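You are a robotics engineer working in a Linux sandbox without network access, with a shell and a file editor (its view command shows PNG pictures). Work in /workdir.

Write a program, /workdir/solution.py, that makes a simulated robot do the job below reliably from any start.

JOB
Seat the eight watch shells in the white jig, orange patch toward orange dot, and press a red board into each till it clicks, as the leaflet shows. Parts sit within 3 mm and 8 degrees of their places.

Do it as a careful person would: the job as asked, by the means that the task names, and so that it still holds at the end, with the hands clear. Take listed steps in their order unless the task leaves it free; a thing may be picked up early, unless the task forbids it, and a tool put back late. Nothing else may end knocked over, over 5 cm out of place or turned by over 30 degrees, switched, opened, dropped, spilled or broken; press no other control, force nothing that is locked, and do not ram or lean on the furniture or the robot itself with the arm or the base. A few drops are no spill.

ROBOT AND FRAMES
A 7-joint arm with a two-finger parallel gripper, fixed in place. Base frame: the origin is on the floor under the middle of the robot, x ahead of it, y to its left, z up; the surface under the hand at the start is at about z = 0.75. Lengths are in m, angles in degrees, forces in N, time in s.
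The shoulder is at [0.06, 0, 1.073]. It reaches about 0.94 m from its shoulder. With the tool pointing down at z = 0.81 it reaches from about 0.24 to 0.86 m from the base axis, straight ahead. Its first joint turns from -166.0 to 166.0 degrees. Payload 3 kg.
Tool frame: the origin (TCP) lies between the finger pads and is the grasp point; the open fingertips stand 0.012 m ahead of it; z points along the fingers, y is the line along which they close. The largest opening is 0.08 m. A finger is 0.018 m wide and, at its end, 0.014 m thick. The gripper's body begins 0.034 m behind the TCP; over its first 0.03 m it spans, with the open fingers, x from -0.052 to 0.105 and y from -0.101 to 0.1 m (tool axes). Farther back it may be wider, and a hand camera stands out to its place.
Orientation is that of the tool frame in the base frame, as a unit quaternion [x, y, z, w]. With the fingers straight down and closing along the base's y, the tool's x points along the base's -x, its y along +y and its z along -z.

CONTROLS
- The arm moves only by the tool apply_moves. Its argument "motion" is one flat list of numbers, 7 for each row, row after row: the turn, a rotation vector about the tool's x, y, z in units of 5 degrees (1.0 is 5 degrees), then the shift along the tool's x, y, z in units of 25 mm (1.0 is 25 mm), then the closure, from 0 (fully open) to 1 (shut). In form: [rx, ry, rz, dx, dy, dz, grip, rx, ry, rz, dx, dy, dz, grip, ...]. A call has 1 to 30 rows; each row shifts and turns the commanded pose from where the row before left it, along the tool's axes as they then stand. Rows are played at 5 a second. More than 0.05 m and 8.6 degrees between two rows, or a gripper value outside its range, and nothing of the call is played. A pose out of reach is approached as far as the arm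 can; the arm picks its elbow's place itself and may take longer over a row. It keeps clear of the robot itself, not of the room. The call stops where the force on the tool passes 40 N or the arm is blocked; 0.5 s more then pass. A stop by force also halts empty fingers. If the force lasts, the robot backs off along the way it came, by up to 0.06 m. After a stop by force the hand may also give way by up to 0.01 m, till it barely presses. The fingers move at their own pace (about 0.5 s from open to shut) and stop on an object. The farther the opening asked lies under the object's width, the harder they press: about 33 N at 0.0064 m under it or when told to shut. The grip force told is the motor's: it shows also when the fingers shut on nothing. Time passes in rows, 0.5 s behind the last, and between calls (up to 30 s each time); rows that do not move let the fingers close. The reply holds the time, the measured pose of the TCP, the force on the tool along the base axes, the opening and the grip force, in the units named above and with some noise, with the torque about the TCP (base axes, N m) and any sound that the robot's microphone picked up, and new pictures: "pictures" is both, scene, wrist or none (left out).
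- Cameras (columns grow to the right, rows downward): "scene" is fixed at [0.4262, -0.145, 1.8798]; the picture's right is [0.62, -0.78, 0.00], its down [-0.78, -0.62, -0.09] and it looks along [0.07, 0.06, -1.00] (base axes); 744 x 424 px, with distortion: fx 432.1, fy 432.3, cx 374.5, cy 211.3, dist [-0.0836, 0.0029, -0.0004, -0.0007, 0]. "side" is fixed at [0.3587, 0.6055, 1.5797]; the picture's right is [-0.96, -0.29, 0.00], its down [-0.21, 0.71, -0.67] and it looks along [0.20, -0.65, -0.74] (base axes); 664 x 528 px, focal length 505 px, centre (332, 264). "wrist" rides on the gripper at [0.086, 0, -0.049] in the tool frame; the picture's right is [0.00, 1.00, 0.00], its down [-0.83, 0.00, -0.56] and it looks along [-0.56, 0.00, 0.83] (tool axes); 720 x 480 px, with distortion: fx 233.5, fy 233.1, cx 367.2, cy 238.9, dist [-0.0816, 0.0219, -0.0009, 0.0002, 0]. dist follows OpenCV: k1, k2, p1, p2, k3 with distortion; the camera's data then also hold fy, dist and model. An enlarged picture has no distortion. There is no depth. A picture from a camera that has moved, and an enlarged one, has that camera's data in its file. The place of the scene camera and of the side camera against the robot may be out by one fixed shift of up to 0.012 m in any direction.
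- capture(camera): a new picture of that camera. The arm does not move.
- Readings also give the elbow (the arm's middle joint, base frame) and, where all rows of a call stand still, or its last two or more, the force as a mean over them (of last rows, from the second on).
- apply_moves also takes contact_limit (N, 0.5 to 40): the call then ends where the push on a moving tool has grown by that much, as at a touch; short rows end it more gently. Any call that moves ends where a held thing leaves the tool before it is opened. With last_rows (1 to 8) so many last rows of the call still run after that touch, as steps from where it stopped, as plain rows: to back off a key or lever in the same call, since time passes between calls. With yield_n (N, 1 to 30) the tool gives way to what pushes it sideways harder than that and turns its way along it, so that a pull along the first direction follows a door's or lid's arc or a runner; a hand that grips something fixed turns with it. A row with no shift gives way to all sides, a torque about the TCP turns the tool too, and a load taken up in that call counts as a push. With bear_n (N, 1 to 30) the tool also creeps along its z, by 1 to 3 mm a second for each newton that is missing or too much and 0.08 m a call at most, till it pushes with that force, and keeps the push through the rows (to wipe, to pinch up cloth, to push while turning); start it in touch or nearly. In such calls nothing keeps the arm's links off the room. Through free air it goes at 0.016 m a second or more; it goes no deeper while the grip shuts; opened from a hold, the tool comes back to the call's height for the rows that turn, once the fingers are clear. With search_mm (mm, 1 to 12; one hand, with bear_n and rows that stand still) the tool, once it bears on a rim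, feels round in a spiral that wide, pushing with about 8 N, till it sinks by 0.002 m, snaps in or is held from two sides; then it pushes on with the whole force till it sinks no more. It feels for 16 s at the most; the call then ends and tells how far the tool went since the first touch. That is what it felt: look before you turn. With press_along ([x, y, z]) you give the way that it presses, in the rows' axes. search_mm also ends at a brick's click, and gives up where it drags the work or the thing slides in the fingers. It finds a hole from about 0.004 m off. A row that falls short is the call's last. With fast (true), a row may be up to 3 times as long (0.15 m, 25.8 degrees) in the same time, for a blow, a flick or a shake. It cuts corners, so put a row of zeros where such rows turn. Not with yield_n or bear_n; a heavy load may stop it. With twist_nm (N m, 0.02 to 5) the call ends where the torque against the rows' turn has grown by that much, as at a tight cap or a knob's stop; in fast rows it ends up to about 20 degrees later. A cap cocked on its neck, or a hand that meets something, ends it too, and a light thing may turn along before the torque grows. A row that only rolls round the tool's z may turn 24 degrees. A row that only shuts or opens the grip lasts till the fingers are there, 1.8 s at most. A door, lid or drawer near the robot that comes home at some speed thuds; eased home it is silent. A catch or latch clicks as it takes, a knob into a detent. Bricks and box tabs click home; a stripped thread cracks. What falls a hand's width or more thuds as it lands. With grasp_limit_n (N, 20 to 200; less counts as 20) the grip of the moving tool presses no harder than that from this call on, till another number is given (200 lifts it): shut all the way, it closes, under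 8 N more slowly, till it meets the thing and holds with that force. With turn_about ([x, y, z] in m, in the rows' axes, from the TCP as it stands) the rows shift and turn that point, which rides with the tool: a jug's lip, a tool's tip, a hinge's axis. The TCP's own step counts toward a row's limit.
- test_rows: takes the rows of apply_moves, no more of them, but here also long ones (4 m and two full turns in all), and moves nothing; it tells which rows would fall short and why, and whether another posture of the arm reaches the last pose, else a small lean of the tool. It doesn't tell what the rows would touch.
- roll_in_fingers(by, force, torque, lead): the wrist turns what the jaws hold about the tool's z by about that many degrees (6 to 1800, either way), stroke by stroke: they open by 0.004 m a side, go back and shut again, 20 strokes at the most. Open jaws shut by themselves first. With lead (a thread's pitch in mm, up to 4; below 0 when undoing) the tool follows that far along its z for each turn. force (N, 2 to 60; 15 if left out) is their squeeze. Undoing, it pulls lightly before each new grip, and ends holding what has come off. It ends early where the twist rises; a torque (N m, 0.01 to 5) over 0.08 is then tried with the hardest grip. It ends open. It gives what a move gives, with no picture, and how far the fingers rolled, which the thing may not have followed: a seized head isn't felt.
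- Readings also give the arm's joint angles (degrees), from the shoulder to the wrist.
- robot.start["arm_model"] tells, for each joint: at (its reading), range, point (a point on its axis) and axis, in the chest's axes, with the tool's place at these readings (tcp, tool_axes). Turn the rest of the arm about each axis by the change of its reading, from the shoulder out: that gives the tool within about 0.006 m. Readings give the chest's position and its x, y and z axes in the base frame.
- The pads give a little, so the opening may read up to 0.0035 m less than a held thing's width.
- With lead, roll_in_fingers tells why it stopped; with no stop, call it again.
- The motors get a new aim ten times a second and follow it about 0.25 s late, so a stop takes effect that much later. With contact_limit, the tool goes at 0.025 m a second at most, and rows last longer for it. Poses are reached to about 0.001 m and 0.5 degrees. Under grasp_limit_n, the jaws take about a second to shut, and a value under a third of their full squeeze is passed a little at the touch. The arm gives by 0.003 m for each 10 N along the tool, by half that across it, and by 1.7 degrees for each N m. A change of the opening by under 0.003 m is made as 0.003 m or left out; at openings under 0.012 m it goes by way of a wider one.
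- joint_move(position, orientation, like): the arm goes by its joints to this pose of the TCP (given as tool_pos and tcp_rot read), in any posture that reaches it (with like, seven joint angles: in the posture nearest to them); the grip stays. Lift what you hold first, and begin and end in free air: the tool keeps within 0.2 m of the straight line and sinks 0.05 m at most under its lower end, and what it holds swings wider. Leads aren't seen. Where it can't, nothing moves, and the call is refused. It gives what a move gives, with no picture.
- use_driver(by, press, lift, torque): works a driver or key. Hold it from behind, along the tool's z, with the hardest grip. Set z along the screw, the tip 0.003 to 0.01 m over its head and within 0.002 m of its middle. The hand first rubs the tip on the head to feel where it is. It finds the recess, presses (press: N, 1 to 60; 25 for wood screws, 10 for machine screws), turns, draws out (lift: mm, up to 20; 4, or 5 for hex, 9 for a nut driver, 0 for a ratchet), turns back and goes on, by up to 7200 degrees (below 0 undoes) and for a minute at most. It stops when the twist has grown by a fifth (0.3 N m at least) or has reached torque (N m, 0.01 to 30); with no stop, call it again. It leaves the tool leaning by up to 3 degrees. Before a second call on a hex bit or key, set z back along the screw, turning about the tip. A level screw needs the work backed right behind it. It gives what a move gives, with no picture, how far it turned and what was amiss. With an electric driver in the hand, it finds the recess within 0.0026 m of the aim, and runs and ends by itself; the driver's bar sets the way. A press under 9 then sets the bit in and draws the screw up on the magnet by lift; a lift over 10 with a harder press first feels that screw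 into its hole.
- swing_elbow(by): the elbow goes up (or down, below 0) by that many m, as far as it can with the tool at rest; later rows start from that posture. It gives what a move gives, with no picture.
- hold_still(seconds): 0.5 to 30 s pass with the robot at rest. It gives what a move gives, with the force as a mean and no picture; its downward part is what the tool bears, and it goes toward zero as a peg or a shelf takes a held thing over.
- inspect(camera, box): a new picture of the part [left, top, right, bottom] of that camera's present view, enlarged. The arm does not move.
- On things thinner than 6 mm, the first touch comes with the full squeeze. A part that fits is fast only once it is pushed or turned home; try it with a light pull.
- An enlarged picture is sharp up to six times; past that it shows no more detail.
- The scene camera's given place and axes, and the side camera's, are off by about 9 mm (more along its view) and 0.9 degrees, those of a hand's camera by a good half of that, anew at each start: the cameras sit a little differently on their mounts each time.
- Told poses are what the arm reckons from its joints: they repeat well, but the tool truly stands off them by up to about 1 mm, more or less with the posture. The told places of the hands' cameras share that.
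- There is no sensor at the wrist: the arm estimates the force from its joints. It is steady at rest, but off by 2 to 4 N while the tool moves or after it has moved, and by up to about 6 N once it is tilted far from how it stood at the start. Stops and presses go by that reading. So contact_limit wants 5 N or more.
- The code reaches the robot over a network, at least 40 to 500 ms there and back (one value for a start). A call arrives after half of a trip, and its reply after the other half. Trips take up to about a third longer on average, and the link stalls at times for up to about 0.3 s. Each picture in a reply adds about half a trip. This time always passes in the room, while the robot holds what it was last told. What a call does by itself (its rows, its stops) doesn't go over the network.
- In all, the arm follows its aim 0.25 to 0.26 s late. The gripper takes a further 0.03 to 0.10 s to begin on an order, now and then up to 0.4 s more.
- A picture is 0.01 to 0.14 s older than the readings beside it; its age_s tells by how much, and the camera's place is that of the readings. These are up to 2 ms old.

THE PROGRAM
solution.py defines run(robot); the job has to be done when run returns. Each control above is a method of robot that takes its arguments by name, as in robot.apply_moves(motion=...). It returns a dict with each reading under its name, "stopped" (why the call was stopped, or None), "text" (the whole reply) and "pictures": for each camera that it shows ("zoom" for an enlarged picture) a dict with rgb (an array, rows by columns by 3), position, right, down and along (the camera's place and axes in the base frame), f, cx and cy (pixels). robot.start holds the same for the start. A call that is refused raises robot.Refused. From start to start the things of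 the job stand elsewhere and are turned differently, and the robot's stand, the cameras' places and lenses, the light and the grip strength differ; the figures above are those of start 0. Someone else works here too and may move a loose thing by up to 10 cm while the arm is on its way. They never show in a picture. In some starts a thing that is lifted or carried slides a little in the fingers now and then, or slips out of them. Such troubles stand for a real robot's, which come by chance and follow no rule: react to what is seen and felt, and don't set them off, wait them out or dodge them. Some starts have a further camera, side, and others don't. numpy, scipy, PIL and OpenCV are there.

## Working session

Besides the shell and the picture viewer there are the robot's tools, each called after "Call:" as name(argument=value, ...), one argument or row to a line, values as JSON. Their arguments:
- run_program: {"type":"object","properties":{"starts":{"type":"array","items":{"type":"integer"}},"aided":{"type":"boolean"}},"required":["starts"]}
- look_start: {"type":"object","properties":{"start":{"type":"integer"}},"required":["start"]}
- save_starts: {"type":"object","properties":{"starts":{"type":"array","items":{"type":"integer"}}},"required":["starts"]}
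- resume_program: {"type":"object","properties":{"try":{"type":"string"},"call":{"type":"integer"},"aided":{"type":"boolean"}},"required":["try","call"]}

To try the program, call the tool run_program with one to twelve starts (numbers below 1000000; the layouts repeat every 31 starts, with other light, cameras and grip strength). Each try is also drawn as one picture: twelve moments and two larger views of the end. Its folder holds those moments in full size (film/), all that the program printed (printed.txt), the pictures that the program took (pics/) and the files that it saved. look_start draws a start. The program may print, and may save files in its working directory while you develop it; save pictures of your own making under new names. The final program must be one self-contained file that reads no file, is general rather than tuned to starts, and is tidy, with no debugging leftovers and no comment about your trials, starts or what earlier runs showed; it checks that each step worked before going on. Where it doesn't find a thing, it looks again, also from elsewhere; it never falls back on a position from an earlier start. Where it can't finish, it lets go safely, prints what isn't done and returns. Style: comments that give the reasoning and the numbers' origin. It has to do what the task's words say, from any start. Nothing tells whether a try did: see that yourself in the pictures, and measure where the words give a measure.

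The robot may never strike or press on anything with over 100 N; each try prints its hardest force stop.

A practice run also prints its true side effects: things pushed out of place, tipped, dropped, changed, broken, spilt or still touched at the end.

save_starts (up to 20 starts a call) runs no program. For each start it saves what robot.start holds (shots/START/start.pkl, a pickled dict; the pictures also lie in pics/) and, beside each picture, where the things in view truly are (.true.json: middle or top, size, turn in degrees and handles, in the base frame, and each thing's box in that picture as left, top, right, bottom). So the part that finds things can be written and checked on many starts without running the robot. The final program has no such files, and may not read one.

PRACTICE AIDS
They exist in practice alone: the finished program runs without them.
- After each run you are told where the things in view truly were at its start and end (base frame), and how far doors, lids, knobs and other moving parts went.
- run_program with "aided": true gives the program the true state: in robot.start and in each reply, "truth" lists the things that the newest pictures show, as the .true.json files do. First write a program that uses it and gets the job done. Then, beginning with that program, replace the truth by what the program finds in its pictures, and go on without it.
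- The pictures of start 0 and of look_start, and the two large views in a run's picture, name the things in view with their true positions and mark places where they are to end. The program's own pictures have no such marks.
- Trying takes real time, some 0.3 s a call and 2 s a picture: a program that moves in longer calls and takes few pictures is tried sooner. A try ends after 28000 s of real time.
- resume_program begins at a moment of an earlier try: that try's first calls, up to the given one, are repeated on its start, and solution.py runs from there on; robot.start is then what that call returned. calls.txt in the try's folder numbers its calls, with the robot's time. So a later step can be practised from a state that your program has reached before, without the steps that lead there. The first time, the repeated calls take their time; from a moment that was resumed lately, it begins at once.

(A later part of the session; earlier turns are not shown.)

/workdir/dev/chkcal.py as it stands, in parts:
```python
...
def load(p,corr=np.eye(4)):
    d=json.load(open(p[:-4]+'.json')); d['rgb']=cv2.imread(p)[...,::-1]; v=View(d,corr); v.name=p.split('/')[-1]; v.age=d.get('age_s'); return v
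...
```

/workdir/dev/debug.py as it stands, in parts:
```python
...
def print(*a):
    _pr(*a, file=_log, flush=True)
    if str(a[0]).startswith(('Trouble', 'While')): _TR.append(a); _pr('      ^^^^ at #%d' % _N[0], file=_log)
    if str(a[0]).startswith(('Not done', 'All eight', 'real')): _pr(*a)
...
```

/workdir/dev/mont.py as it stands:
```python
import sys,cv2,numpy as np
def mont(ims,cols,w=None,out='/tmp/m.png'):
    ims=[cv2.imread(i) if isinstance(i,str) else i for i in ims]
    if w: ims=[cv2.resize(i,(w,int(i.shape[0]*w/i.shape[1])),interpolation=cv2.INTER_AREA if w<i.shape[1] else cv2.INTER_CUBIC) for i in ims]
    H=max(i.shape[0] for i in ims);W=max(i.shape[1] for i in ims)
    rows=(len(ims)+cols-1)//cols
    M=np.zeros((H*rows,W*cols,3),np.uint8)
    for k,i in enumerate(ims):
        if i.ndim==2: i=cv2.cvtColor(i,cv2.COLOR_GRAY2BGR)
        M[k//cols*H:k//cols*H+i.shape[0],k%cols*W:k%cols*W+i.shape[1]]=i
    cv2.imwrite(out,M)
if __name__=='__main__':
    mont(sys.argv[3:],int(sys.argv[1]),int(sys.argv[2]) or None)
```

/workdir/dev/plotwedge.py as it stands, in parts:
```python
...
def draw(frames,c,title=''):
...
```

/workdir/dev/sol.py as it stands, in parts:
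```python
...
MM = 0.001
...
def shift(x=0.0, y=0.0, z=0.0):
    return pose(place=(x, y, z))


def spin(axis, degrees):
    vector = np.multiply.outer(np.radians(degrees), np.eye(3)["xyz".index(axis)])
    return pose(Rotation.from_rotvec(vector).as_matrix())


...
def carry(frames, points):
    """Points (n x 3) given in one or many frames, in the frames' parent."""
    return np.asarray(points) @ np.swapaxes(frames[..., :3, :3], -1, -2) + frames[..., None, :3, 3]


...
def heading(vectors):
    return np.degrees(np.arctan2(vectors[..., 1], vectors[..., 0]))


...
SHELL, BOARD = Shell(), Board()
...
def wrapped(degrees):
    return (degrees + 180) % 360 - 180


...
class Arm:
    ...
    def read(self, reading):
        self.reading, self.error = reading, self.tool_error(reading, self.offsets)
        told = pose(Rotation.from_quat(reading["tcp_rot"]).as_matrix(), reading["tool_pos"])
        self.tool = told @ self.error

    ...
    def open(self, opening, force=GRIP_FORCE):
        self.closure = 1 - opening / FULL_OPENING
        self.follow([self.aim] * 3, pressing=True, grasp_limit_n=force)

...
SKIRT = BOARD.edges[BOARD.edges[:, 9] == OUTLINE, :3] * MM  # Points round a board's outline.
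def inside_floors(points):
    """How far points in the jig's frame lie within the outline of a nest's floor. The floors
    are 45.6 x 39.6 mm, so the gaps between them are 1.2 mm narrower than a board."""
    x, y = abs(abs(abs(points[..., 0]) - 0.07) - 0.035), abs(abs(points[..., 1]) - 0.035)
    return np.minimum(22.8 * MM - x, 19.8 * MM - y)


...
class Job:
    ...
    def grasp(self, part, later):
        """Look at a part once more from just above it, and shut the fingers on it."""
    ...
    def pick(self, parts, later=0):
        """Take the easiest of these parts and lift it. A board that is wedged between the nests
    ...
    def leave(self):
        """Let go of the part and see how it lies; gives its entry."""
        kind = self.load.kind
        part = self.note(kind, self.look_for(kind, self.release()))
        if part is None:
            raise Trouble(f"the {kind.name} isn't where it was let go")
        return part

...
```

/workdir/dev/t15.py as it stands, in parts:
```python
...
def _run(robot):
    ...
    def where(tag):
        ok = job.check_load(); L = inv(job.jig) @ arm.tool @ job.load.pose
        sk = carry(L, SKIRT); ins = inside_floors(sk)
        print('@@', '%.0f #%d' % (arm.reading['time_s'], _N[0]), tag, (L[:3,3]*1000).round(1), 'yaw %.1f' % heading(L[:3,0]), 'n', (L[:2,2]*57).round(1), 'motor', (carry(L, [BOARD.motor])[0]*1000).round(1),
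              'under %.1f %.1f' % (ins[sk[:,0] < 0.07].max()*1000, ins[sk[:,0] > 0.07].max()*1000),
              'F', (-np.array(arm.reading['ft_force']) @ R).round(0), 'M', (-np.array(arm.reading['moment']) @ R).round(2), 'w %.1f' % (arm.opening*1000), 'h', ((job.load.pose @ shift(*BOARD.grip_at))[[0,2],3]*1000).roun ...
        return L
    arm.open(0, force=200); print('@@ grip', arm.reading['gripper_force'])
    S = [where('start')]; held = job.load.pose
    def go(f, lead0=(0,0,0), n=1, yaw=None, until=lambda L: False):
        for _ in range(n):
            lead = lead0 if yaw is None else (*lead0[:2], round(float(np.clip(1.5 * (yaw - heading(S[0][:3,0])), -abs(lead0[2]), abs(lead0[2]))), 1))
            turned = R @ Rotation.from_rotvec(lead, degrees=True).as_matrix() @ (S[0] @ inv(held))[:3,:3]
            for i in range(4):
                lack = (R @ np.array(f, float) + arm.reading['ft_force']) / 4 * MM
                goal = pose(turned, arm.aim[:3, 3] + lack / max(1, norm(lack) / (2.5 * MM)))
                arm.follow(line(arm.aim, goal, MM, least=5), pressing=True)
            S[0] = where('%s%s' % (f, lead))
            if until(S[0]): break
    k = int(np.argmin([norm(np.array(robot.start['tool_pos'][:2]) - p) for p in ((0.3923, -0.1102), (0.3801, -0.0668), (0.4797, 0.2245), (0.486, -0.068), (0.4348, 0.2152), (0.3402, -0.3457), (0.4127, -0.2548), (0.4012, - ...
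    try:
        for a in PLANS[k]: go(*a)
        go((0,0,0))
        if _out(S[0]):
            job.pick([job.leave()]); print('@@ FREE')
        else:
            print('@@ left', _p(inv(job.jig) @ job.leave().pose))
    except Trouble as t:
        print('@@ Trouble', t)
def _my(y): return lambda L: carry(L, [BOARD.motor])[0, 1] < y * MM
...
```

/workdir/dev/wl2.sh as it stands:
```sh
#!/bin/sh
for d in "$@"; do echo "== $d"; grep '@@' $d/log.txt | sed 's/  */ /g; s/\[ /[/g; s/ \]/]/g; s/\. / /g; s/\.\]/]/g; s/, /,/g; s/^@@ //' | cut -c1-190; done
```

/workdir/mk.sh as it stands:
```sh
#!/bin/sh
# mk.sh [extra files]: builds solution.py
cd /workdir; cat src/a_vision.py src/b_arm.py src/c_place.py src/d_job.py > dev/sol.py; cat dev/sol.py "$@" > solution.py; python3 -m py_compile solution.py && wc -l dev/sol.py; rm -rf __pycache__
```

```bash
cd /workdir && cat dev/plotwedge.py; cat dev/debug.py; ls runs/063_start12; cat runs/063_start12/calls.txt | tail -20
```

```text
import sys,json,pickle,glob
sys.path.insert(0,'/workdir/dev')
from sol import *
from mont import mont
def draw(frames,c,title=''):
    im=np.full((600,600,3),255,np.uint8); k=7000
    P=lambda p: np.int32(np.c_[300+(p[:,0]-c[0])*k,300-(p[:,1]-c[1])*k])
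    def box(f,x,y,l,w,col): cv2.fillConvexPoly(im,P(carry(f,lattice((x-l/2,x+l/2),(y-w/2,y+w/2),[0]))[[0,1,3,2]]),col)
    for n in NESTS:
        box(n,0,0,45.6,39.6,(220,220,220))
        for x,y in product((-1,1),repeat=2): box(n,18.2*x,18.2*y,8.5,2.5,(150,150,150)); box(n,21.2*x,15*y,2.5,9,(150,150,150))
    for f,col in zip(frames,((0,0,255),(0,160,0),(255,0,0),(0,128,255))):
        cv2.polylines(im,[P(carry(f,SKIRT))],True,col,1)
        cv2.circle(im,tuple(int(v) for v in P(carry(f,[BOARD.motor]))[0]),28,col,1)
        cv2.polylines(im,[P(carry(f@BOARD.battery,lattice([0],(-8,8),(-9,9)))[[0,1,3,2]])],True,col,1)
    cv2.putText(im,title,(5,20),0,0.6,(0,0,0)); return im
if __name__=='__main__':
    F=lambda x,y,a: shift(x*MM,y*MM)@spin('z',a)
    ims=[draw([F(-66.2,-8.6,-33.1),F(-59,0.1,-31.5),F(-66.7,9.1,-38)],(-0.065,0))]
    zs=sorted(glob.glob('runs/058_start1013/pics/*_zoom.png'),key=lambda p:int(p.split('/')[-1].split('_')[0]))
    print([z.split('/')[-1] for z in zs[14:36]])
    ims+=[cv2.resize(cv2.imread(zs[i]),(900,600))[:,150:750] for i in (16,18,20,22,34)]
    mont(ims,3,600)


# ======== practice-only logging ========
import time as _time, traceback as _tb, pickle as _pk
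np.set_printoptions(suppress=True, linewidth=200)
_J = []
_calls = open('readings.txt', 'w')
_pr, _log, _TR = print, open('log.txt', 'w'), []
def print(*a):
    _pr(*a, file=_log, flush=True)
    if str(a[0]).startswith(('Trouble', 'While')): _TR.append(a); _pr('      ^^^^ at #%d' % _N[0], file=_log)
    if str(a[0]).startswith(('Not done', 'All eight', 'real')): _pr(*a)
def _t(): return '%6.1f' % _J[0].arm.reading['time_s'] if _J else ''
def _p(T): return 'None' if T is None else '%s yaw %.1f tilt %.1f' % ((T[:3,3]*1000).round(1), heading(T[:3,0]), tilt(T))
_N = [0]
def _wrap(cls, name, after=None, before=None):
    f = getattr(cls, name) if isinstance(cls, type) else cls[name]
    def g(*a, **k):
        if before: print(_t(), '#%d' % _N[0], name, '>', before(*a, **k))
        r = f(*a, **k)
        if after:
            s = after(r, *a, **k)
            if s is not None: print(_t(), '#%d' % _N[0], '  ', name, s)
        return r
    if isinstance(cls, type): setattr(cls, name, g)
    else: cls[name] = g
_S = [0]
_rf = refine
def refine(*a, **k):
    r = _rf(*a, **k); _S[0] = max(_S[0], r[0]); return r
def _share():
    s = _S[0]; _S[0] = 0; return 'share %.2f' % s
_wrap(Job, '__init__', lambda r, s, robot: _J.append(s))
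_wrap(Job, 'fill', before=lambda s, k, n: '======== %s %d' % (k.name, n))
_wrap(Job, 'look_at', lambda r, s, k, p, **kw: '%s near %s: %s %s' % (k.name, p.round(3), _p(r), _share()))
_wrap(Job, 'look_again', lambda r, s, k, g, *a: '%s: %s %s | vs guess %s' % (k.name, _p(r), _share(), '' if r is None else _p(inv(g) @ r)))
_wrap(Job, 'pick', lambda r, s, *a: 'held %s w %.1f joints %s' % (_p(inv(s.load.pose) @ DOWN), s.arm.opening*1000, s.arm.reading['joint angles']))
_wrap(Job, 'set_aside', lambda r, s, *a: _p(r.pose), before=lambda s, *a: 'ASIDE')
_wrap(Job, 'find_seat', lambda r, s, k, n: 'vs nest ' + _p(inv(s.jig @ NESTS[n]) @ r) + str(s.arm.reading['joint angles']))
_wrap(Job, 'note', lambda r, s, k, f: None if r is None or r.nest is None else 'IN NEST %d %s %s' % (r.nest, k.name, _p(inv(s.jig @ NESTS[r.nest]) @ f)))
def _sv(r, s):
    h = s.heights(); cv2.imwrite('map%d.png' % s.surveys, np.uint8(np.clip((h - s.terrain.table) * 7000 + 30, 0, 255))[::-1])
    _pk.dump(dict(jig=s.jig, corr=s.arm.correction, offsets=s.arm.offsets, heights=cv2.imencode('.png', np.uint16(s.terrain.heights*10000))[1], parts=[(p.kind.name, p.pose, p.nest) for p in s.parts]), open('survey%d.pkl' % s.surveys, 'wb'))
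    return 'SURVEY blue %s leaflet %s parts %s' % ([_p(b) for b in s.terrain.blue], None if s.terrain.leaflet is None else s.terrain.leaflet[:2].round(3).tolist(), Counter(p.kind.name for p in s.parts))
_wrap(Job, 'survey', _sv)
_wrap(Arm, 'feel', lambda r, s, g, *a, **k: 'left %s F %s %s' % (((s.tool[:3,3]-g[:3,3])*1000).round(1), s.reading['ft_force'], s.reading['stopped'] or ''))
def _fo(r, s, poses, pressing=False, **k):
    R = s.reading
    if R['stopped'] or R.get('heard'): return 'stopped=%s heard=%s F %s at %s j %s' % (R['stopped'], R.get('heard'), R['ft_force'], R['tool_pos'], R['joint angles'])
_wrap(Arm, 'follow', _fo)
_wrap(globals(), 'spot_jig', lambda r, v: _p(r))
def _cal(r, arm, views, readings, jig):
    off=r[1]; r=(r[0],r[2])
    out = 'corr %s %s jig %s' % (Rotation.from_matrix(r[0][:3,:3]).as_rotvec(degrees=True).round(2), (r[0][:3,3]*1000).round(2), _p(r[1])) + ' offsets %s' % off.round(2)
    for v in views:
        d = measure_dots(v, r[1]); m = dot_misses(v, r[1], d).reshape(-1, 2)
        out += '\n      %d dots' % len(d) + ('' if not d else ' mean %s sd %s' % (m.mean(0).round(2), m.std(0).round(2)))
    return out
_wrap(globals(), 'calibrate', _cal)
class _R:
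    def __init__(s, r): s.r = r; s.start = r.start; s.Refused = r.Refused
    def __getattr__(s, n):
        def f(**k):
            r = getattr(s.r, n)(**k); _N[0] += 1
            _pr(_N[0], n, len(k.get('motion', [])) // 7, *[r.get(q) for q in ('tool_pos', 'tcp_rot', 'ft_force', 'gripper_width', 'gripper_force', 'joint angles', 'stopped')], file=_calls, flush=True)
            return r
        return f
_run = run
def run(robot):
    t = _time.time(); c = _time.process_time()
    _run(_R(robot)); print('real', round(_time.time() - t), 'cpu', round(_time.process_time() - c), 'troubles', len(_TR))
calls.txt
film
film.png
log.txt
pics
printed.txt
readings.txt
solution.py
200 298.1 s inspect
201 299.9 s apply_moves
202 301.5 s apply_moves
203 303.2 s apply_moves
204 304.9 s apply_moves
205 305.0 s inspect
206 306.8 s apply_moves
207 308.4 s apply_moves
208 310.1 s apply_moves
209 311.7 s apply_moves
210 311.9 s inspect
211 313.8 s apply_moves
212 315.4 s apply_moves
213 317.1 s apply_moves
214 318.7 s apply_moves
215 318.9 s inspect
216 320.9 s apply_moves
217 322.6 s apply_moves
218 324.2 s apply_moves
219 325.3 s apply_moves
```

```bash
cd /workdir && cat dev/mont.py; cat > /tmp/pw.py <<'E'
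import sys; sys.path.insert(0,'/workdir/dev')
from plotwedge import *
F=lambda x,y,a: shift(x*MM,y*MM)@spin('z',a)
ims=[draw([F(69,-15,-79)],(0.065,-0.03)),draw([F(69,-46,-100)],(0.065,-0.05)),draw([F(67,-56,-132)],(0.065,-0.05)),draw([F(62,-62.3,-172)],(0.065,-0.05))]
cv2.imwrite('/tmp/pw.png',np.vstack([np.hstack(ims[:2]),np.hstack(ims[2:])]))
E
python3 /tmp/pw.py; ls runs/063_start12/pics | tail -8
```

```text
import sys,cv2,numpy as np
def mont(ims,cols,w=None,out='/tmp/m.png'):
    ims=[cv2.imread(i) if isinstance(i,str) else i for i in ims]
    if w: ims=[cv2.resize(i,(w,int(i.shape[0]*w/i.shape[1])),interpolation=cv2.INTER_AREA if w<i.shape[1] else cv2.INTER_CUBIC) for i in ims]
    H=max(i.shape[0] for i in ims);W=max(i.shape[1] for i in ims)
    rows=(len(ims)+cols-1)//cols
    M=np.zeros((H*rows,W*cols,3),np.uint8)
    for k,i in enumerate(ims):
        if i.ndim==2: i=cv2.cvtColor(i,cv2.COLOR_GRAY2BGR)
        M[k//cols*H:k//cols*H+i.shape[0],k%cols*W:k%cols*W+i.shape[1]]=i
    cv2.imwrite(out,M)
if __name__=='__main__':
    mont(sys.argv[3:],int(sys.argv[1]),int(sys.argv[2]) or None)
234_zoom.json
234_zoom.png
239_zoom.json
239_zoom.png
245_zoom.json
245_zoom.png
250_zoom.json
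250_zoom.png
```

View /tmp/pw.png

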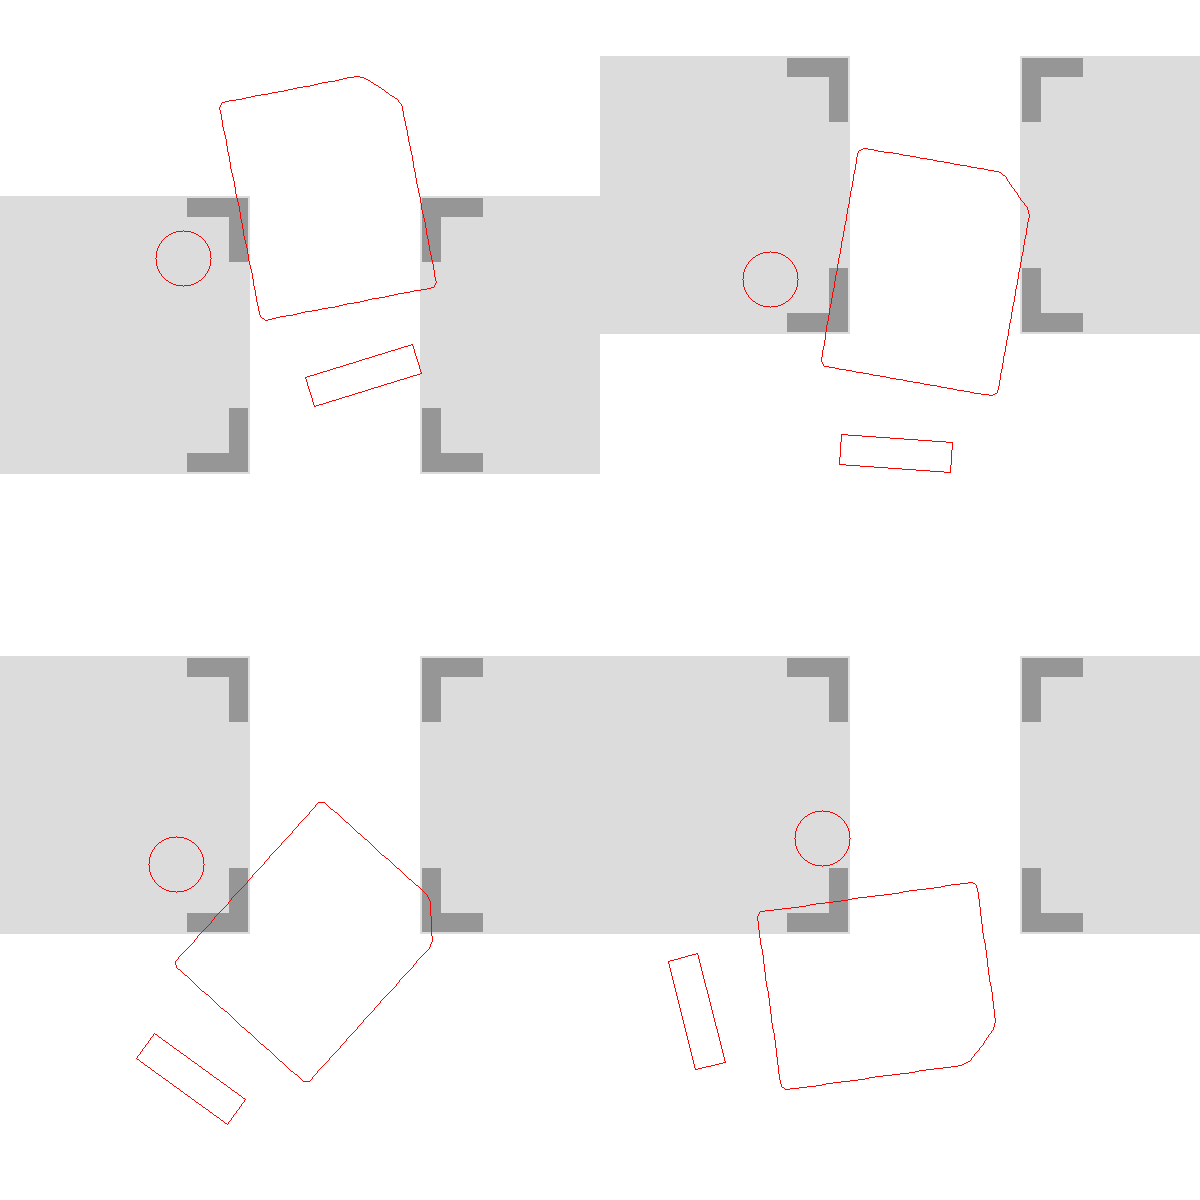

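```bash
cd /workdir && ls -d runs/*_start12 runs/*_start43 runs/*_start74 runs/*_start105 runs/*_start136 | tr '\n' ' '; for r in 061 062; do f=$(ls -d runs/${r}_start* | head -1); echo "== $f"; sed -n '/^PLANS/,/^]/p' $f/solution.py; done; for d in runs/061_start* runs/062_start*; do dev/wl2.sh $d | awk 'NR==1 || NR%5==0' | cut -c1-150; done
```

```text
runs/010_start12 runs/011_start12 runs/013_start12 runs/014_start12 runs/015_start12 runs/016_start12 runs/017_start12 runs/018_start12 runs/020_start105 runs/020_start12 runs/020_start136 runs/020_start43 runs/020_start74 runs/022_start105 runs/022_start12 runs/022_start136 runs/022_start43 runs/022_start74 runs/023_start12 runs/023_start136 runs/023_start43 runs/024_start12 runs/024_start136 runs/024_start74 runs/025_start12 runs/027_start12 runs/061_start105 runs/061_start12 runs/061_start43 runs/061_start74 runs/062_start105 runs/062_start12 runs/062_start43 runs/062_start74 runs/063_start105 runs/063_start12 runs/063_start43 runs/063_start74 == runs/061_start105
PLANS = [
 [((8,-27,0),(0,0,5),14,-82,_my(-33)), ((18,-4,0),(0,0,-6),10,None,_up)],
 [((8,-27,0),(0,0,5),14,-81,_my(-33)), ((12,-12,0),(0,0,-6),10,None,_up)],
 [((14,-27,0),(0,0,5),14,-82,_my(-33)), ((26,0,0),(0,-3,-7),10,None,_up)],
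 [((14,-27,0),(0,0,5),14,-80,_my(-29)), ((18,0,0),(0,0,-6),10,None,_up)],
]
== runs/062_start105
PLANS = [
 [((-12,4,0),(0,0,-5),6,None,_yaw(-94)), ((0,-32,0),(0,0,-6),14,None,_out)],
 [((-12,4,0),(0,0,-5),6,None,_yaw(-94)), ((-15,-28,0),(0,0,-7),14,None,_out)],
 [((-12,4,0),(0,0,-5),6,None,_yaw(-94)), ((10,-32,0),(0,0,-6),14,None,_out)],
 [((-12,4,0),(0,0,-5),6,None,_yaw(-94)), ((-5,-15,0),(0,0,-10),14,None,_out)],
]
== runs/061_start105
72 #43 (14,-27,0)(0,0,-0.7) [69.3 -16.3 -0.1] yaw -79.9 n [3 1] motor [48.7 -25 4.1] under 1.4 2.4 F [14 -25 0] M [0.1 0.21 -0.07] w 2.6 h [-1 10] 
105 #68 (18,0,0)(0,0,-6) [69.5 -22.9 -0.6] yaw -81.8 n [3.2 1.3] motor [48.7 -30.9 3.7] under 1.9 2.2 F [19 1 -0] M [0.09 0.27 -0.48] w 3.3 h [-2 10] 
137 #93 (18,0,0)(0,0,-6) [69.4 -26.5 -0.2] yaw -83.1 n [3.1 1.4] motor [48.3 -34 4.1] under 2.3 1.8 F [18 1 0] M [0.03 0.17 -0.58] w 3.3 h [-1 10] 
left [69.2 -29.3 0.2] yaw -82.9 tilt 3.7
== runs/061_start12
79 #45 (8,-27,0)(0,0,-0.8) [69.4 -16.2 -0.5] yaw -81.9 n [3.1 0.8] motor [48.6 -24.2 3.8] under 1.1 2.1 F [7 -24 -0] M [-0.02 -0.07 0.06] w 2.6 h [-1 
114 #70 (8,-27,0)(0,0,-0.1) [70 -25.2 -1.2] yaw -81.6 n [3.1 0.8] motor [49.2 -33.3 3.1] under 1.8 2.7 F [8 -25 1] M [0.02 -0.46 0.07] w 2.6 h [-2 10]
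150 #95 (18,-4,0)(0,0,-6) [69.8 -30.6 -0.4] yaw -83.8 n [3.3 1.5] motor [48.6 -37.9 4] under 2.2 2.0 F [18 -4 -0] M [-0.1 -0.19 -0.35] w 3.4 h [-1 9] 
186 #120 (18,-4,0)(0,0,-6) [69.6 -34.4 -0.5] yaw -86.5 n [2.8 0.4] motor [48.1 -40.7 3.6] under 1.9 1.1 F [17 -2 0] M [-0.11 -0.21 -0.38] w 3.2 h [0 1
== runs/061_start43
76 #41 (8,-27,0)(0,0,-0.4) [68.8 -16.2 -0.6] yaw -81.6 n [3.3 0.3] motor [48 -24.4 3.7] under 1.7 1.5 F [9 -25 -2] M [-0.26 0.27 0.29] w 2.6 h [-2 11]
113 #66 (8,-27,0)(0,0,1.1) [69.2 -26.3 -0.3] yaw -81.8 n [3.1 1.6] motor [48.3 -34.3 4.1] under 2.6 1.9 F [7 -25 1] M [-0.21 0.02 0.25] w 2.9 h [-2 10
150 #91 (12,-12,0)(0,0,-6) [68.6 -32.9 -0.3] yaw -91.6 n [2.9 0.5] motor [46.6 -37.2 3.8] under 2.4 -0.4 F [13 -11 2] M [-0.08 0.14 -0.4] w 3.2 h [-1 
187 #116 (12,-12,0)(0,0,-6) [69 -37.6 -0.8] yaw -96.8 n [2.8 0.3] motor [46.7 -39.9 3.4] under 3.3 0.8 F [14 -12 0] M [-0.29 0.05 -0.41] w 3.2 h [-1 1
== runs/061_start74
82 #45 (14,-27,0)(0,0,-0.0) [68.8 -16.9 -0.2] yaw -83.2 n [2.9 0.9] motor [47.7 -24.4 4] under 1.7 1.2 F [14 -25 1] M [0.02 0.14 -0.16] w 2.8 h [-2 10
118 #70 (14,-27,0)(0,0,-0.2) [69.2 -25.2 -0.7] yaw -81.4 n [3.3 1.7] motor [48.4 -33.3 3.8] under 2.6 2.0 F [14 -23 0] M [0 -0.13 -0.32] w 2.5 h [-3 1
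== runs/062_start105
71 #43 (-12,4,0)(0,0,-5) [69 -16.4 -0.4] yaw -87.0 n [2.8 -0.7] motor [47.4 -22.6 3.6] under 1.6 0.4 F [-10 6 -0] M [0.13 0.36 -0.16] w 3.0 h [-2 10] 
104 #68 (-5,-15,0)(0,0,-10) [69.2 -20 -0.3] yaw -96.3 n [2.9 -0.8] motor [47 -22.6 3.8] under 2.9 0.4 F [-4 -17 -1] M [-0.1 0.05 -0.39] w 4.8 h [-3 9]
136 #93 (-5,-15,0)(0,0,-10) [69.3 -21 -0.4] yaw -96.9 n [2.9 -0.6] motor [47 -23.4 3.8] under 3.0 0.7 F [-5 -14 -1] M [-0.02 0.09 -0.45] w 4.8 h [-3 9
168 #118 (-5,-15,0)(0,0,-10) [69.1 -22.5 -0.5] yaw -96.9 n [2.7 -0.6] motor [46.8 -24.8 3.5] under 3.2 0.6 F [-5 -15 0] M [-0.04 0.1 -0.45] w 4.4 h [-
== runs/062_start12
101 #54 (-12,4,0)(0,0,-5) [68.8 -16 -0.5] yaw -86.7 n [3.1 -0.6] motor [47.3 -22.3 3.7] under 1.7 0.3 F [-11 5 -0] M [-0.02 0.15 0] w 2.7 h [-2 11] 
135 #79 (0,-32,0)(0,0,-6) [69 -20.5 -0.4] yaw -96.9 n [3.2 -0.6] motor [46.8 -22.9 3.9] under 3.3 0.3 F [-1 -31 0] M [-0.26 -0.01 -0.39] w 3.4 h [-3 1
170 #104 (0,-32,0)(0,0,-6) [69.4 -25.9 -0.5] yaw -96.8 n [3.1 -0] motor [47.2 -28.2 3.8] under 2.9 1.2 F [-0 -32 -0] M [-0.31 -0.12 -0.29] w 3.6 h [-3
206 #129 (0,-32,0)(0,0,-6) [69 -32.7 -0.2] yaw -97.3 n [3.6 -0.4] motor [46.8 -34.9 4.2] under 3.4 0.9 F [-0 -31 -0] M [-0.18 0.04 -0.36] w 3.4 h [-2 
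== runs/062_start43
76 #41 (-12,4,0)(0,0,-5) [69 -15.4 -0.4] yaw -86.2 n [3 -0.6] motor [47.5 -21.9 3.7] under 1.5 0.6 F [-11 4 -1] M [-0.23 0.36 -0.24] w 2.9 h [-1 10] 
112 #66 (-15,-28,0)(0,0,-7) [69.3 -20.2 -0.5] yaw -97.0 n [2.9 -0.8] motor [47.1 -22.5 3.6] under 3.0 0.6 F [-14 -27 0] M [-0.3 0.13 -0.39] w 3.8 h [-
149 #91 (-15,-28,0)(0,0,-7) [69.7 -24.8 -0.8] yaw -96.8 n [2.9 -0.2] motor [47.5 -27.2 3.3] under 2.6 1.4 F [-14 -28 0] M [-0.36 0.09 -0.32] w 3.8 h [
186 #116 (-15,-28,0)(0,0,-7) [69.8 -30.7 -0.8] yaw -96.8 n [2.7 0.1] motor [47.6 -33 3.3] under 2.4 1.7 F [-15 -25 -2] M [-0.37 0.06 -0.31] w 3.8 h [-
== runs/062_start74
80 #44 (-12,4,0)(0,0,-5) [68.9 -15 -0.3] yaw -83.7 n [3 -0.1] motor [47.8 -22.4 3.8] under 1.5 1.2 F [-11 3 1] M [-0.06 0.55 -1.07] w 2.8 h [-0 10] 
116 #69 (10,-32,0)(0,0,-6) [69.4 -20.2 -0.4] yaw -96.9 n [3.1 -0.6] motor [47.1 -22.5 3.8] under 2.9 0.6 F [8 -30 0] M [-0.28 -0.05 -0.66] w 3.1 h [-1
152 #94 (10,-32,0)(0,0,-6) [69.2 -26.1 -0.3] yaw -96.8 n [2.9 0] motor [46.9 -28.5 3.8] under 3.1 1.0 F [9 -32 0] M [-0.31 0.14 -0.62] w 3.4 h [-1 10]
189 #119 (10,-32,0)(0,0,-6) [69.3 -33.3 -0.1] yaw -97.6 n [3.5 -0.7] motor [47 -35.4 4.3] under 3.2 1.2 F [12 -30 -1] M [-0.02 0.16 -0.72] w 3.1 h [-1
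```

```bash
cd /workdir && cp dev/t15.py dev/t16.py && python3 - <<'E'
p='/workdir/dev/t16.py'; s=open(p).read()
s=s.replace("S = [where('start')]; held = job.load.pose","S = [where('start'), job.load.pose]")
s=s.replace("inv(held)","inv(S[1])")
s=s.replace("1.5 * (yaw - heading(S[0][:3,0]))","1.5 * wrapped(yaw - heading(S[0][:3,0]))")
s=s.replace("        for a in PLANS[k]: go(*a)\n","""        for a in PLANS[k]:
            if a == 'regrip':
                go((0,0,0)); job.grasp(job.leave(), 0); arm.open(0, force=200); S[:] = [where('regrip'), job.load.pose]
            elif a == 'pick':
                go((0,0,0)); job.pick([job.leave()]); print('@@ FREE'); return
            else: go(*a)
""")
open(p,'w').write(s)
E
cat > dev/t16p.py <<'E'
def _yaw(a): return lambda L: heading(L[:3, 0]) < a or heading(L[:3, 0]) > 0
def _y(y): return lambda L: L[1, 3] < y * MM
def _mx(x): return lambda L: carry(L, [BOARD.motor])[0, 0] > x * MM
_out = lambda L: inside_floors(carry(L, SKIRT)).max() < -MM
PLANS = [
 [((0,-32,0),(0,0,-3),32,None,_my(-47)), 'regrip', ((-20,-25,0),(0,0,-6),20,None,_yaw(-170)), ((25,0,0),(0,0,-6),12,-180,_mx(66)), ((0,-18,0),(0,0,0),4,None,_out)],
 [((0,-32,0),(0,0,-3),32,None,_my(-47)), ((-20,-25,0),(0,0,-6),20,None,_yaw(-150)), 'pick'],
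 [((0,-32,0),(0,0,-3),32,None,_my(-47)), 'regrip', ((-10,-28,0),(0,0,-6),20,None,_yaw(-145)), ((0,0,0),(0,0,-6),12,None,_yaw(-178)), 'pick'],
 [((0,-32,0),(0,0,-3),50,None,_yaw(-150)), 'pick'],
]
E
cat dev/t6.py; cat dev/t11.py; ./mk.sh dev/debug.py dev/t6.py dev/t16.py dev/t16p.py
```

```text
_wo = ways_out
def ways_out(L, c):
    r = _wo(L, c)
    if r: print('@@', _t(), 'WEDGED', _p(L), 'n', (L[:2,2]*57).round(1), [[(f.round().tolist(), t.round().tolist(), round(l*1000)) for f, t, l in w] for w in r[:2]])
    return r
_ea = Arm.ease
def _ease(s, f, t, l):
    a, n = s.tool, _N[0]; _ea(s, f, t, l); R = _J[0].jig[:3, :3]
    print('@@', _t(), 'ease', (f @ R).round(), (t @ R).round(), 'calls', _N[0] - n, 'went', ((s.tool - a)[:3, 3] @ R / MM).round(1), 'turn %.0f' % apart(a, s.tool)[1], 'w %.1f' % (s.opening / MM), 'grip', s.reading['gripper_force'])
Arm.ease = _ease
_wrap(Job, 'slide', lambda r, s, b: '@@ SLID %s -> %s' % (_p(b.pose), _p(r.pose)))
_fah = Job.fits_as_held
def _fits(s, nest, slack=0):
    r = _fah(s, nest, slack)
    if not r:
        kind = s.load.kind
        tool = NESTS[nest] @ shift(z=kind.seat_z) @ inv(s.load.pose)
        print('@@', _t(), 'NOFIT nest', nest, kind.name, 'slack', slack, 'axis %.1f tilt %.1f cam %.1f' % (abs(angle(tool[:3, 1], np.array(kind.grips[0][0])) - 90), tilt(tool), angle(tool[:3, 0], UP)),
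              'strain', strain(s.jig @ tool).round(), np.round(posture(s.jig @ tool), 2))
    return r
Job.fits_as_held = _fits
_fol = Arm.follow
def _follow(s, poses, *a, **k):
    r = _fol(s, poses, *a, **k)
    if 'out of reach' in s.reading['text']: print('@@', _t(), '#%d' % _N[0], 'REACH goal', _p(poses[-1] @ DOWN), np.round(posture(poses[-1]), 3), [l for l in s.reading['text'].split('\n') if 'reach' in l or 'joint' in l])
    return r
Arm.follow = _follow
1736 dev/sol.py
```

Call:
run_program(
  starts=[12,43,74,105],
)

```text
start 12: the program ran to its end; ended at 540 s after 367 calls; force stops 0; side effects: none; picture: runs/064_start12/film.png
truly, at the start (base frame, m): bare watch shell middle [0.454, 0.31, 0.759], turned -86.0 degrees; bare watch shell middle [0.449, 0.236, 0.759], turned -93.0 degrees; bare watch shell middle [0.51, 0.306, 0.759], turned 76.0 degrees; bare watch shell middle [0.505, 0.232, 0.759], turned -96.0 degrees; bare watch shell middle [0.566, 0.303, 0.759], turned -104.0 degrees; bare watch shell middle [0.561, 0.229, 0.759], turned 90.0 degrees; bare watch shell middle [0.622, 0.299, 0.759], turned -95.0 degrees; bare watch shell middle [0.617, 0.226, 0.759], turned -84.0 degrees; red watch board middle [0.482, -0.362, 0.761], turned -91.0 degrees; red watch board middle [0.586, -0.11, 0.773], turned -169.0 degrees; red watch board middle [0.45, -0.058, 0.761], turned -41.0 degrees; red watch board middle [0.739, -0.496, 0.761], turned 3.0 degrees; red watch board middle [0.639, -0.499, 0.762], turned -23.0 degrees; red watch board middle [0.854, -0.324, 0.761], turned -171.0 degrees; red watch board middle [0.828, -0.389, 0.761], turned 75.0 degrees; red watch board middle [0.696, -0.337, 0.773], turned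 123.0 degrees
truly, at the end (base frame, m): bare watch shell middle [0.454, 0.31, 0.759], turned -86.0 degrees; bare watch shell middle [0.449, 0.236, 0.759], turned -93.0 degrees; bare watch shell middle [0.51, 0.306, 0.759], turned 76.0 degrees; bare watch shell middle [0.505, 0.232, 0.759], turned -96.0 degrees; bare watch shell middle [0.566, 0.303, 0.759], turned -104.0 degrees; bare watch shell middle [0.561, 0.229, 0.759], turned 90.0 degrees; bare watch shell middle [0.622, 0.299, 0.759], turned -95.0 degrees; bare watch shell middle [0.617, 0.226, 0.759], turned -84.0 degrees; red watch board middle [0.482, -0.362, 0.761], turned -91.0 degrees; red watch board middle [0.569, -0.107, 0.773], turned 159.0 degrees; red watch board middle [0.45, -0.058, 0.761], turned -41.0 degrees; red watch board middle [0.739, -0.496, 0.761], turned 3.0 degrees; red watch board middle [0.639, -0.499, 0.762], turned -23.0 degrees; red watch board middle [0.854, -0.324, 0.761], turned -171.0 degrees; red watch board middle [0.828, -0.389, 0.761], turned 75.0 degrees; red watch board middle [0.696, -0.337, 0.773], turned 123.0 degrees
real 429 cpu 21 troubles 0

start 43: the program ran to its end; ended at 1354 s after 833 calls; force stops 0; side effects: none; picture: runs/064_start43/film.png
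truly, at the start (base frame, m): bare watch shell middle [0.454, 0.31, 0.759], turned -86.0 degrees; bare watch shell middle [0.449, 0.236, 0.759], turned -93.0 degrees; bare watch shell middle [0.51, 0.306, 0.759], turned 76.0 degrees; bare watch shell middle [0.505, 0.232, 0.759], turned -96.0 degrees; bare watch shell middle [0.566, 0.303, 0.759], turned -104.0 degrees; bare watch shell middle [0.561, 0.229, 0.759], turned 90.0 degrees; bare watch shell middle [0.622, 0.299, 0.759], turned -95.0 degrees; bare watch shell middle [0.617, 0.226, 0.759], turned -84.0 degrees; red watch board middle [0.482, -0.362, 0.761], turned -91.0 degrees; red watch board middle [0.586, -0.11, 0.773], turned -169.0 degrees; red watch board middle [0.45, -0.058, 0.761], turned -41.0 degrees; red watch board middle [0.739, -0.496, 0.761], turned 3.0 degrees; red watch board middle [0.639, -0.499, 0.762], turned -23.0 degrees; red watch board middle [0.854, -0.324, 0.761], turned -171.0 degrees; red watch board middle [0.828, -0.389, 0.761], turned 75.0 degrees; red watch board middle [0.696, -0.337, 0.773], turned 123.0 degrees
truly, at the end (base frame, m): bare watch shell middle [0.454, 0.31, 0.759], turned -86.0 degrees; bare watch shell middle [0.449, 0.236, 0.759], turned -93.0 degrees; bare watch shell middle [0.51, 0.306, 0.759], turned 76.0 degrees; bare watch shell middle [0.505, 0.232, 0.759], turned -96.0 degrees; bare watch shell middle [0.566, 0.303, 0.759], turned -104.0 degrees; bare watch shell middle [0.561, 0.229, 0.759], turned 90.0 degrees; bare watch shell middle [0.622, 0.299, 0.759], turned -95.0 degrees; bare watch shell middle [0.617, 0.226, 0.759], turned -84.0 degrees; red watch board middle [0.482, -0.362, 0.761], turned -91.0 degrees; red watch board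 middle [0.584, -0.108, 0.773], turned 174.0 degrees; red watch board middle [0.45, -0.058, 0.761], turned -41.0 degrees; red watch board middle [0.739, -0.496, 0.761], turned 3.0 degrees; red watch board middle [0.639, -0.499, 0.762], turned -23.0 degrees; red watch board middle [0.854, -0.324, 0.761], turned -171.0 degrees; red watch board middle [0.828, -0.389, 0.761], turned 75.0 degrees; red watch board middle [0.696, -0.337, 0.773], turned 123.0 degrees
real 1066 cpu 18 troubles 0

start 74: the program ran to its end; ended at 1425 s after 898 calls; force stops 0; side effects: none; picture: runs/064_start74/film.png
truly, at the start (base frame, m): bare watch shell middle [0.454, 0.31, 0.759], turned -86.0 degrees; bare watch shell middle [0.449, 0.236, 0.759], turned -93.0 degrees; bare watch shell middle [0.51, 0.306, 0.759], turned 76.0 degrees; bare watch shell middle [0.505, 0.232, 0.759], turned -96.0 degrees; bare watch shell middle [0.566, 0.303, 0.759], turned -104.0 degrees; bare watch shell middle [0.561, 0.229, 0.759], turned 90.0 degrees; bare watch shell middle [0.622, 0.299, 0.759], turned -95.0 degrees; bare watch shell middle [0.617, 0.226, 0.759], turned -84.0 degrees; red watch board middle [0.482, -0.362, 0.761], turned -91.0 degrees; red watch board middle [0.586, -0.11, 0.773], turned -169.0 degrees; red watch board middle [0.45, -0.058, 0.761], turned -41.0 degrees; red watch board middle [0.739, -0.496, 0.761], turned 3.0 degrees; red watch board middle [0.639, -0.499, 0.762], turned -23.0 degrees; red watch board middle [0.854, -0.324, 0.761], turned -171.0 degrees; red watch board middle [0.828, -0.389, 0.761], turned 75.0 degrees; red watch board middle [0.696, -0.337, 0.773], turned 123.0 degrees
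truly, at the end (base frame, m): bare watch shell middle [0.454, 0.31, 0.759], turned -86.0 degrees; bare watch shell middle [0.449, 0.236, 0.759], turned -93.0 degrees; bare watch shell middle [0.51, 0.306, 0.759], turned 76.0 degrees; bare watch shell middle [0.505, 0.232, 0.759], turned -96.0 degrees; bare watch shell middle [0.566, 0.303, 0.759], turned -104.0 degrees; bare watch shell middle [0.561, 0.229, 0.759], turned 90.0 degrees; bare watch shell middle [0.622, 0.299, 0.759], turned -95.0 degrees; bare watch shell middle [0.617, 0.226, 0.759], turned -84.0 degrees; red watch board middle [0.482, -0.362, 0.761], turned -91.0 degrees; red watch board middle [0.584, -0.108, 0.773], turned 174.0 degrees; red watch board middle [0.45, -0.058, 0.761], turned -41.0 degrees; red watch board middle [0.739, -0.496, 0.761], turned 3.0 degrees; red watch board middle [0.639, -0.499, 0.762], turned -23.0 degrees; red watch board middle [0.854, -0.324, 0.761], turned -171.0 degrees; red watch board middle [0.828, -0.389, 0.761], turned 75.0 degrees; red watch board middle [0.696, -0.337, 0.773], turned 123.0 degrees
real 1110 cpu 15 troubles 0

start 105: the program ran to its end; ended at 364 s after 267 calls; force stops 0; side effects: none; picture: runs/064_start105/film.png
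truly, at the start (base frame, m): bare watch shell middle [0.454, 0.31, 0.759], turned -86.0 degrees; bare watch shell middle [0.449, 0.236, 0.759], turned -93.0 degrees; bare watch shell middle [0.51, 0.306, 0.759], turned 76.0 degrees; bare watch shell middle [0.505, 0.232, 0.759], turned -96.0 degrees; bare watch shell middle [0.566, 0.303, 0.759], turned -104.0 degrees; bare watch shell middle [0.561, 0.229, 0.759], turned 90.0 degrees; bare watch shell middle [0.622, 0.299, 0.759], turned -95.0 degrees; bare watch shell middle [0.617, 0.226, 0.759], turned -84.0 degrees; red watch board middle [0.482, -0.362, 0.761], turned -91.0 degrees; red watch board middle [0.586, -0.11, 0.773], turned -169.0 degrees; red watch board middle [0.45, -0.058, 0.761], turned -41.0 degrees; red watch board middle [0.739, -0.496, 0.761], turned 3.0 degrees; red watch board middle [0.639, -0.499, 0.762], turned -23.0 degrees; red watch board middle [0.854, -0.324, 0.761], turned -171.0 degrees; red watch board middle [0.828, -0.389, 0.761], turned 75.0 degrees; red watch board middle [0.696, -0.337, 0.773], turned 123.0 degrees
truly, at the end (base frame, m): bare watch shell middle [0.454, 0.31, 0.759], turned -86.0 degrees; bare watch shell middle [0.449, 0.236, 0.759], turned -93.0 degrees; bare watch shell middle [0.51, 0.306, 0.759], turned 76.0 degrees; bare watch shell middle [0.505, 0.232, 0.759], turned -96.0 degrees; bare watch shell middle [0.566, 0.303, 0.759], turned -104.0 degrees; bare watch shell middle [0.561, 0.229, 0.759], turned 90.0 degrees; bare watch shell middle [0.622, 0.299, 0.759], turned -95.0 degrees; bare watch shell middle [0.617, 0.226, 0.759], turned -84.0 degrees; red watch board middle [0.482, -0.362, 0.761], turned -91.0 degrees; red watch board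 middle [0.564, -0.107, 0.773], turned 141.0 degrees; red watch board middle [0.45, -0.058, 0.761], turned -41.0 degrees; red watch board middle [0.739, -0.496, 0.761], turned 3.0 degrees; red watch board middle [0.639, -0.499, 0.762], turned -23.0 degrees; red watch board middle [0.854, -0.324, 0.761], turned -171.0 degrees; red watch board middle [0.828, -0.389, 0.761], turned 75.0 degrees; red watch board middle [0.696, -0.337, 0.773], turned 123.0 degrees
real 288 cpu 10 troubles 0
```

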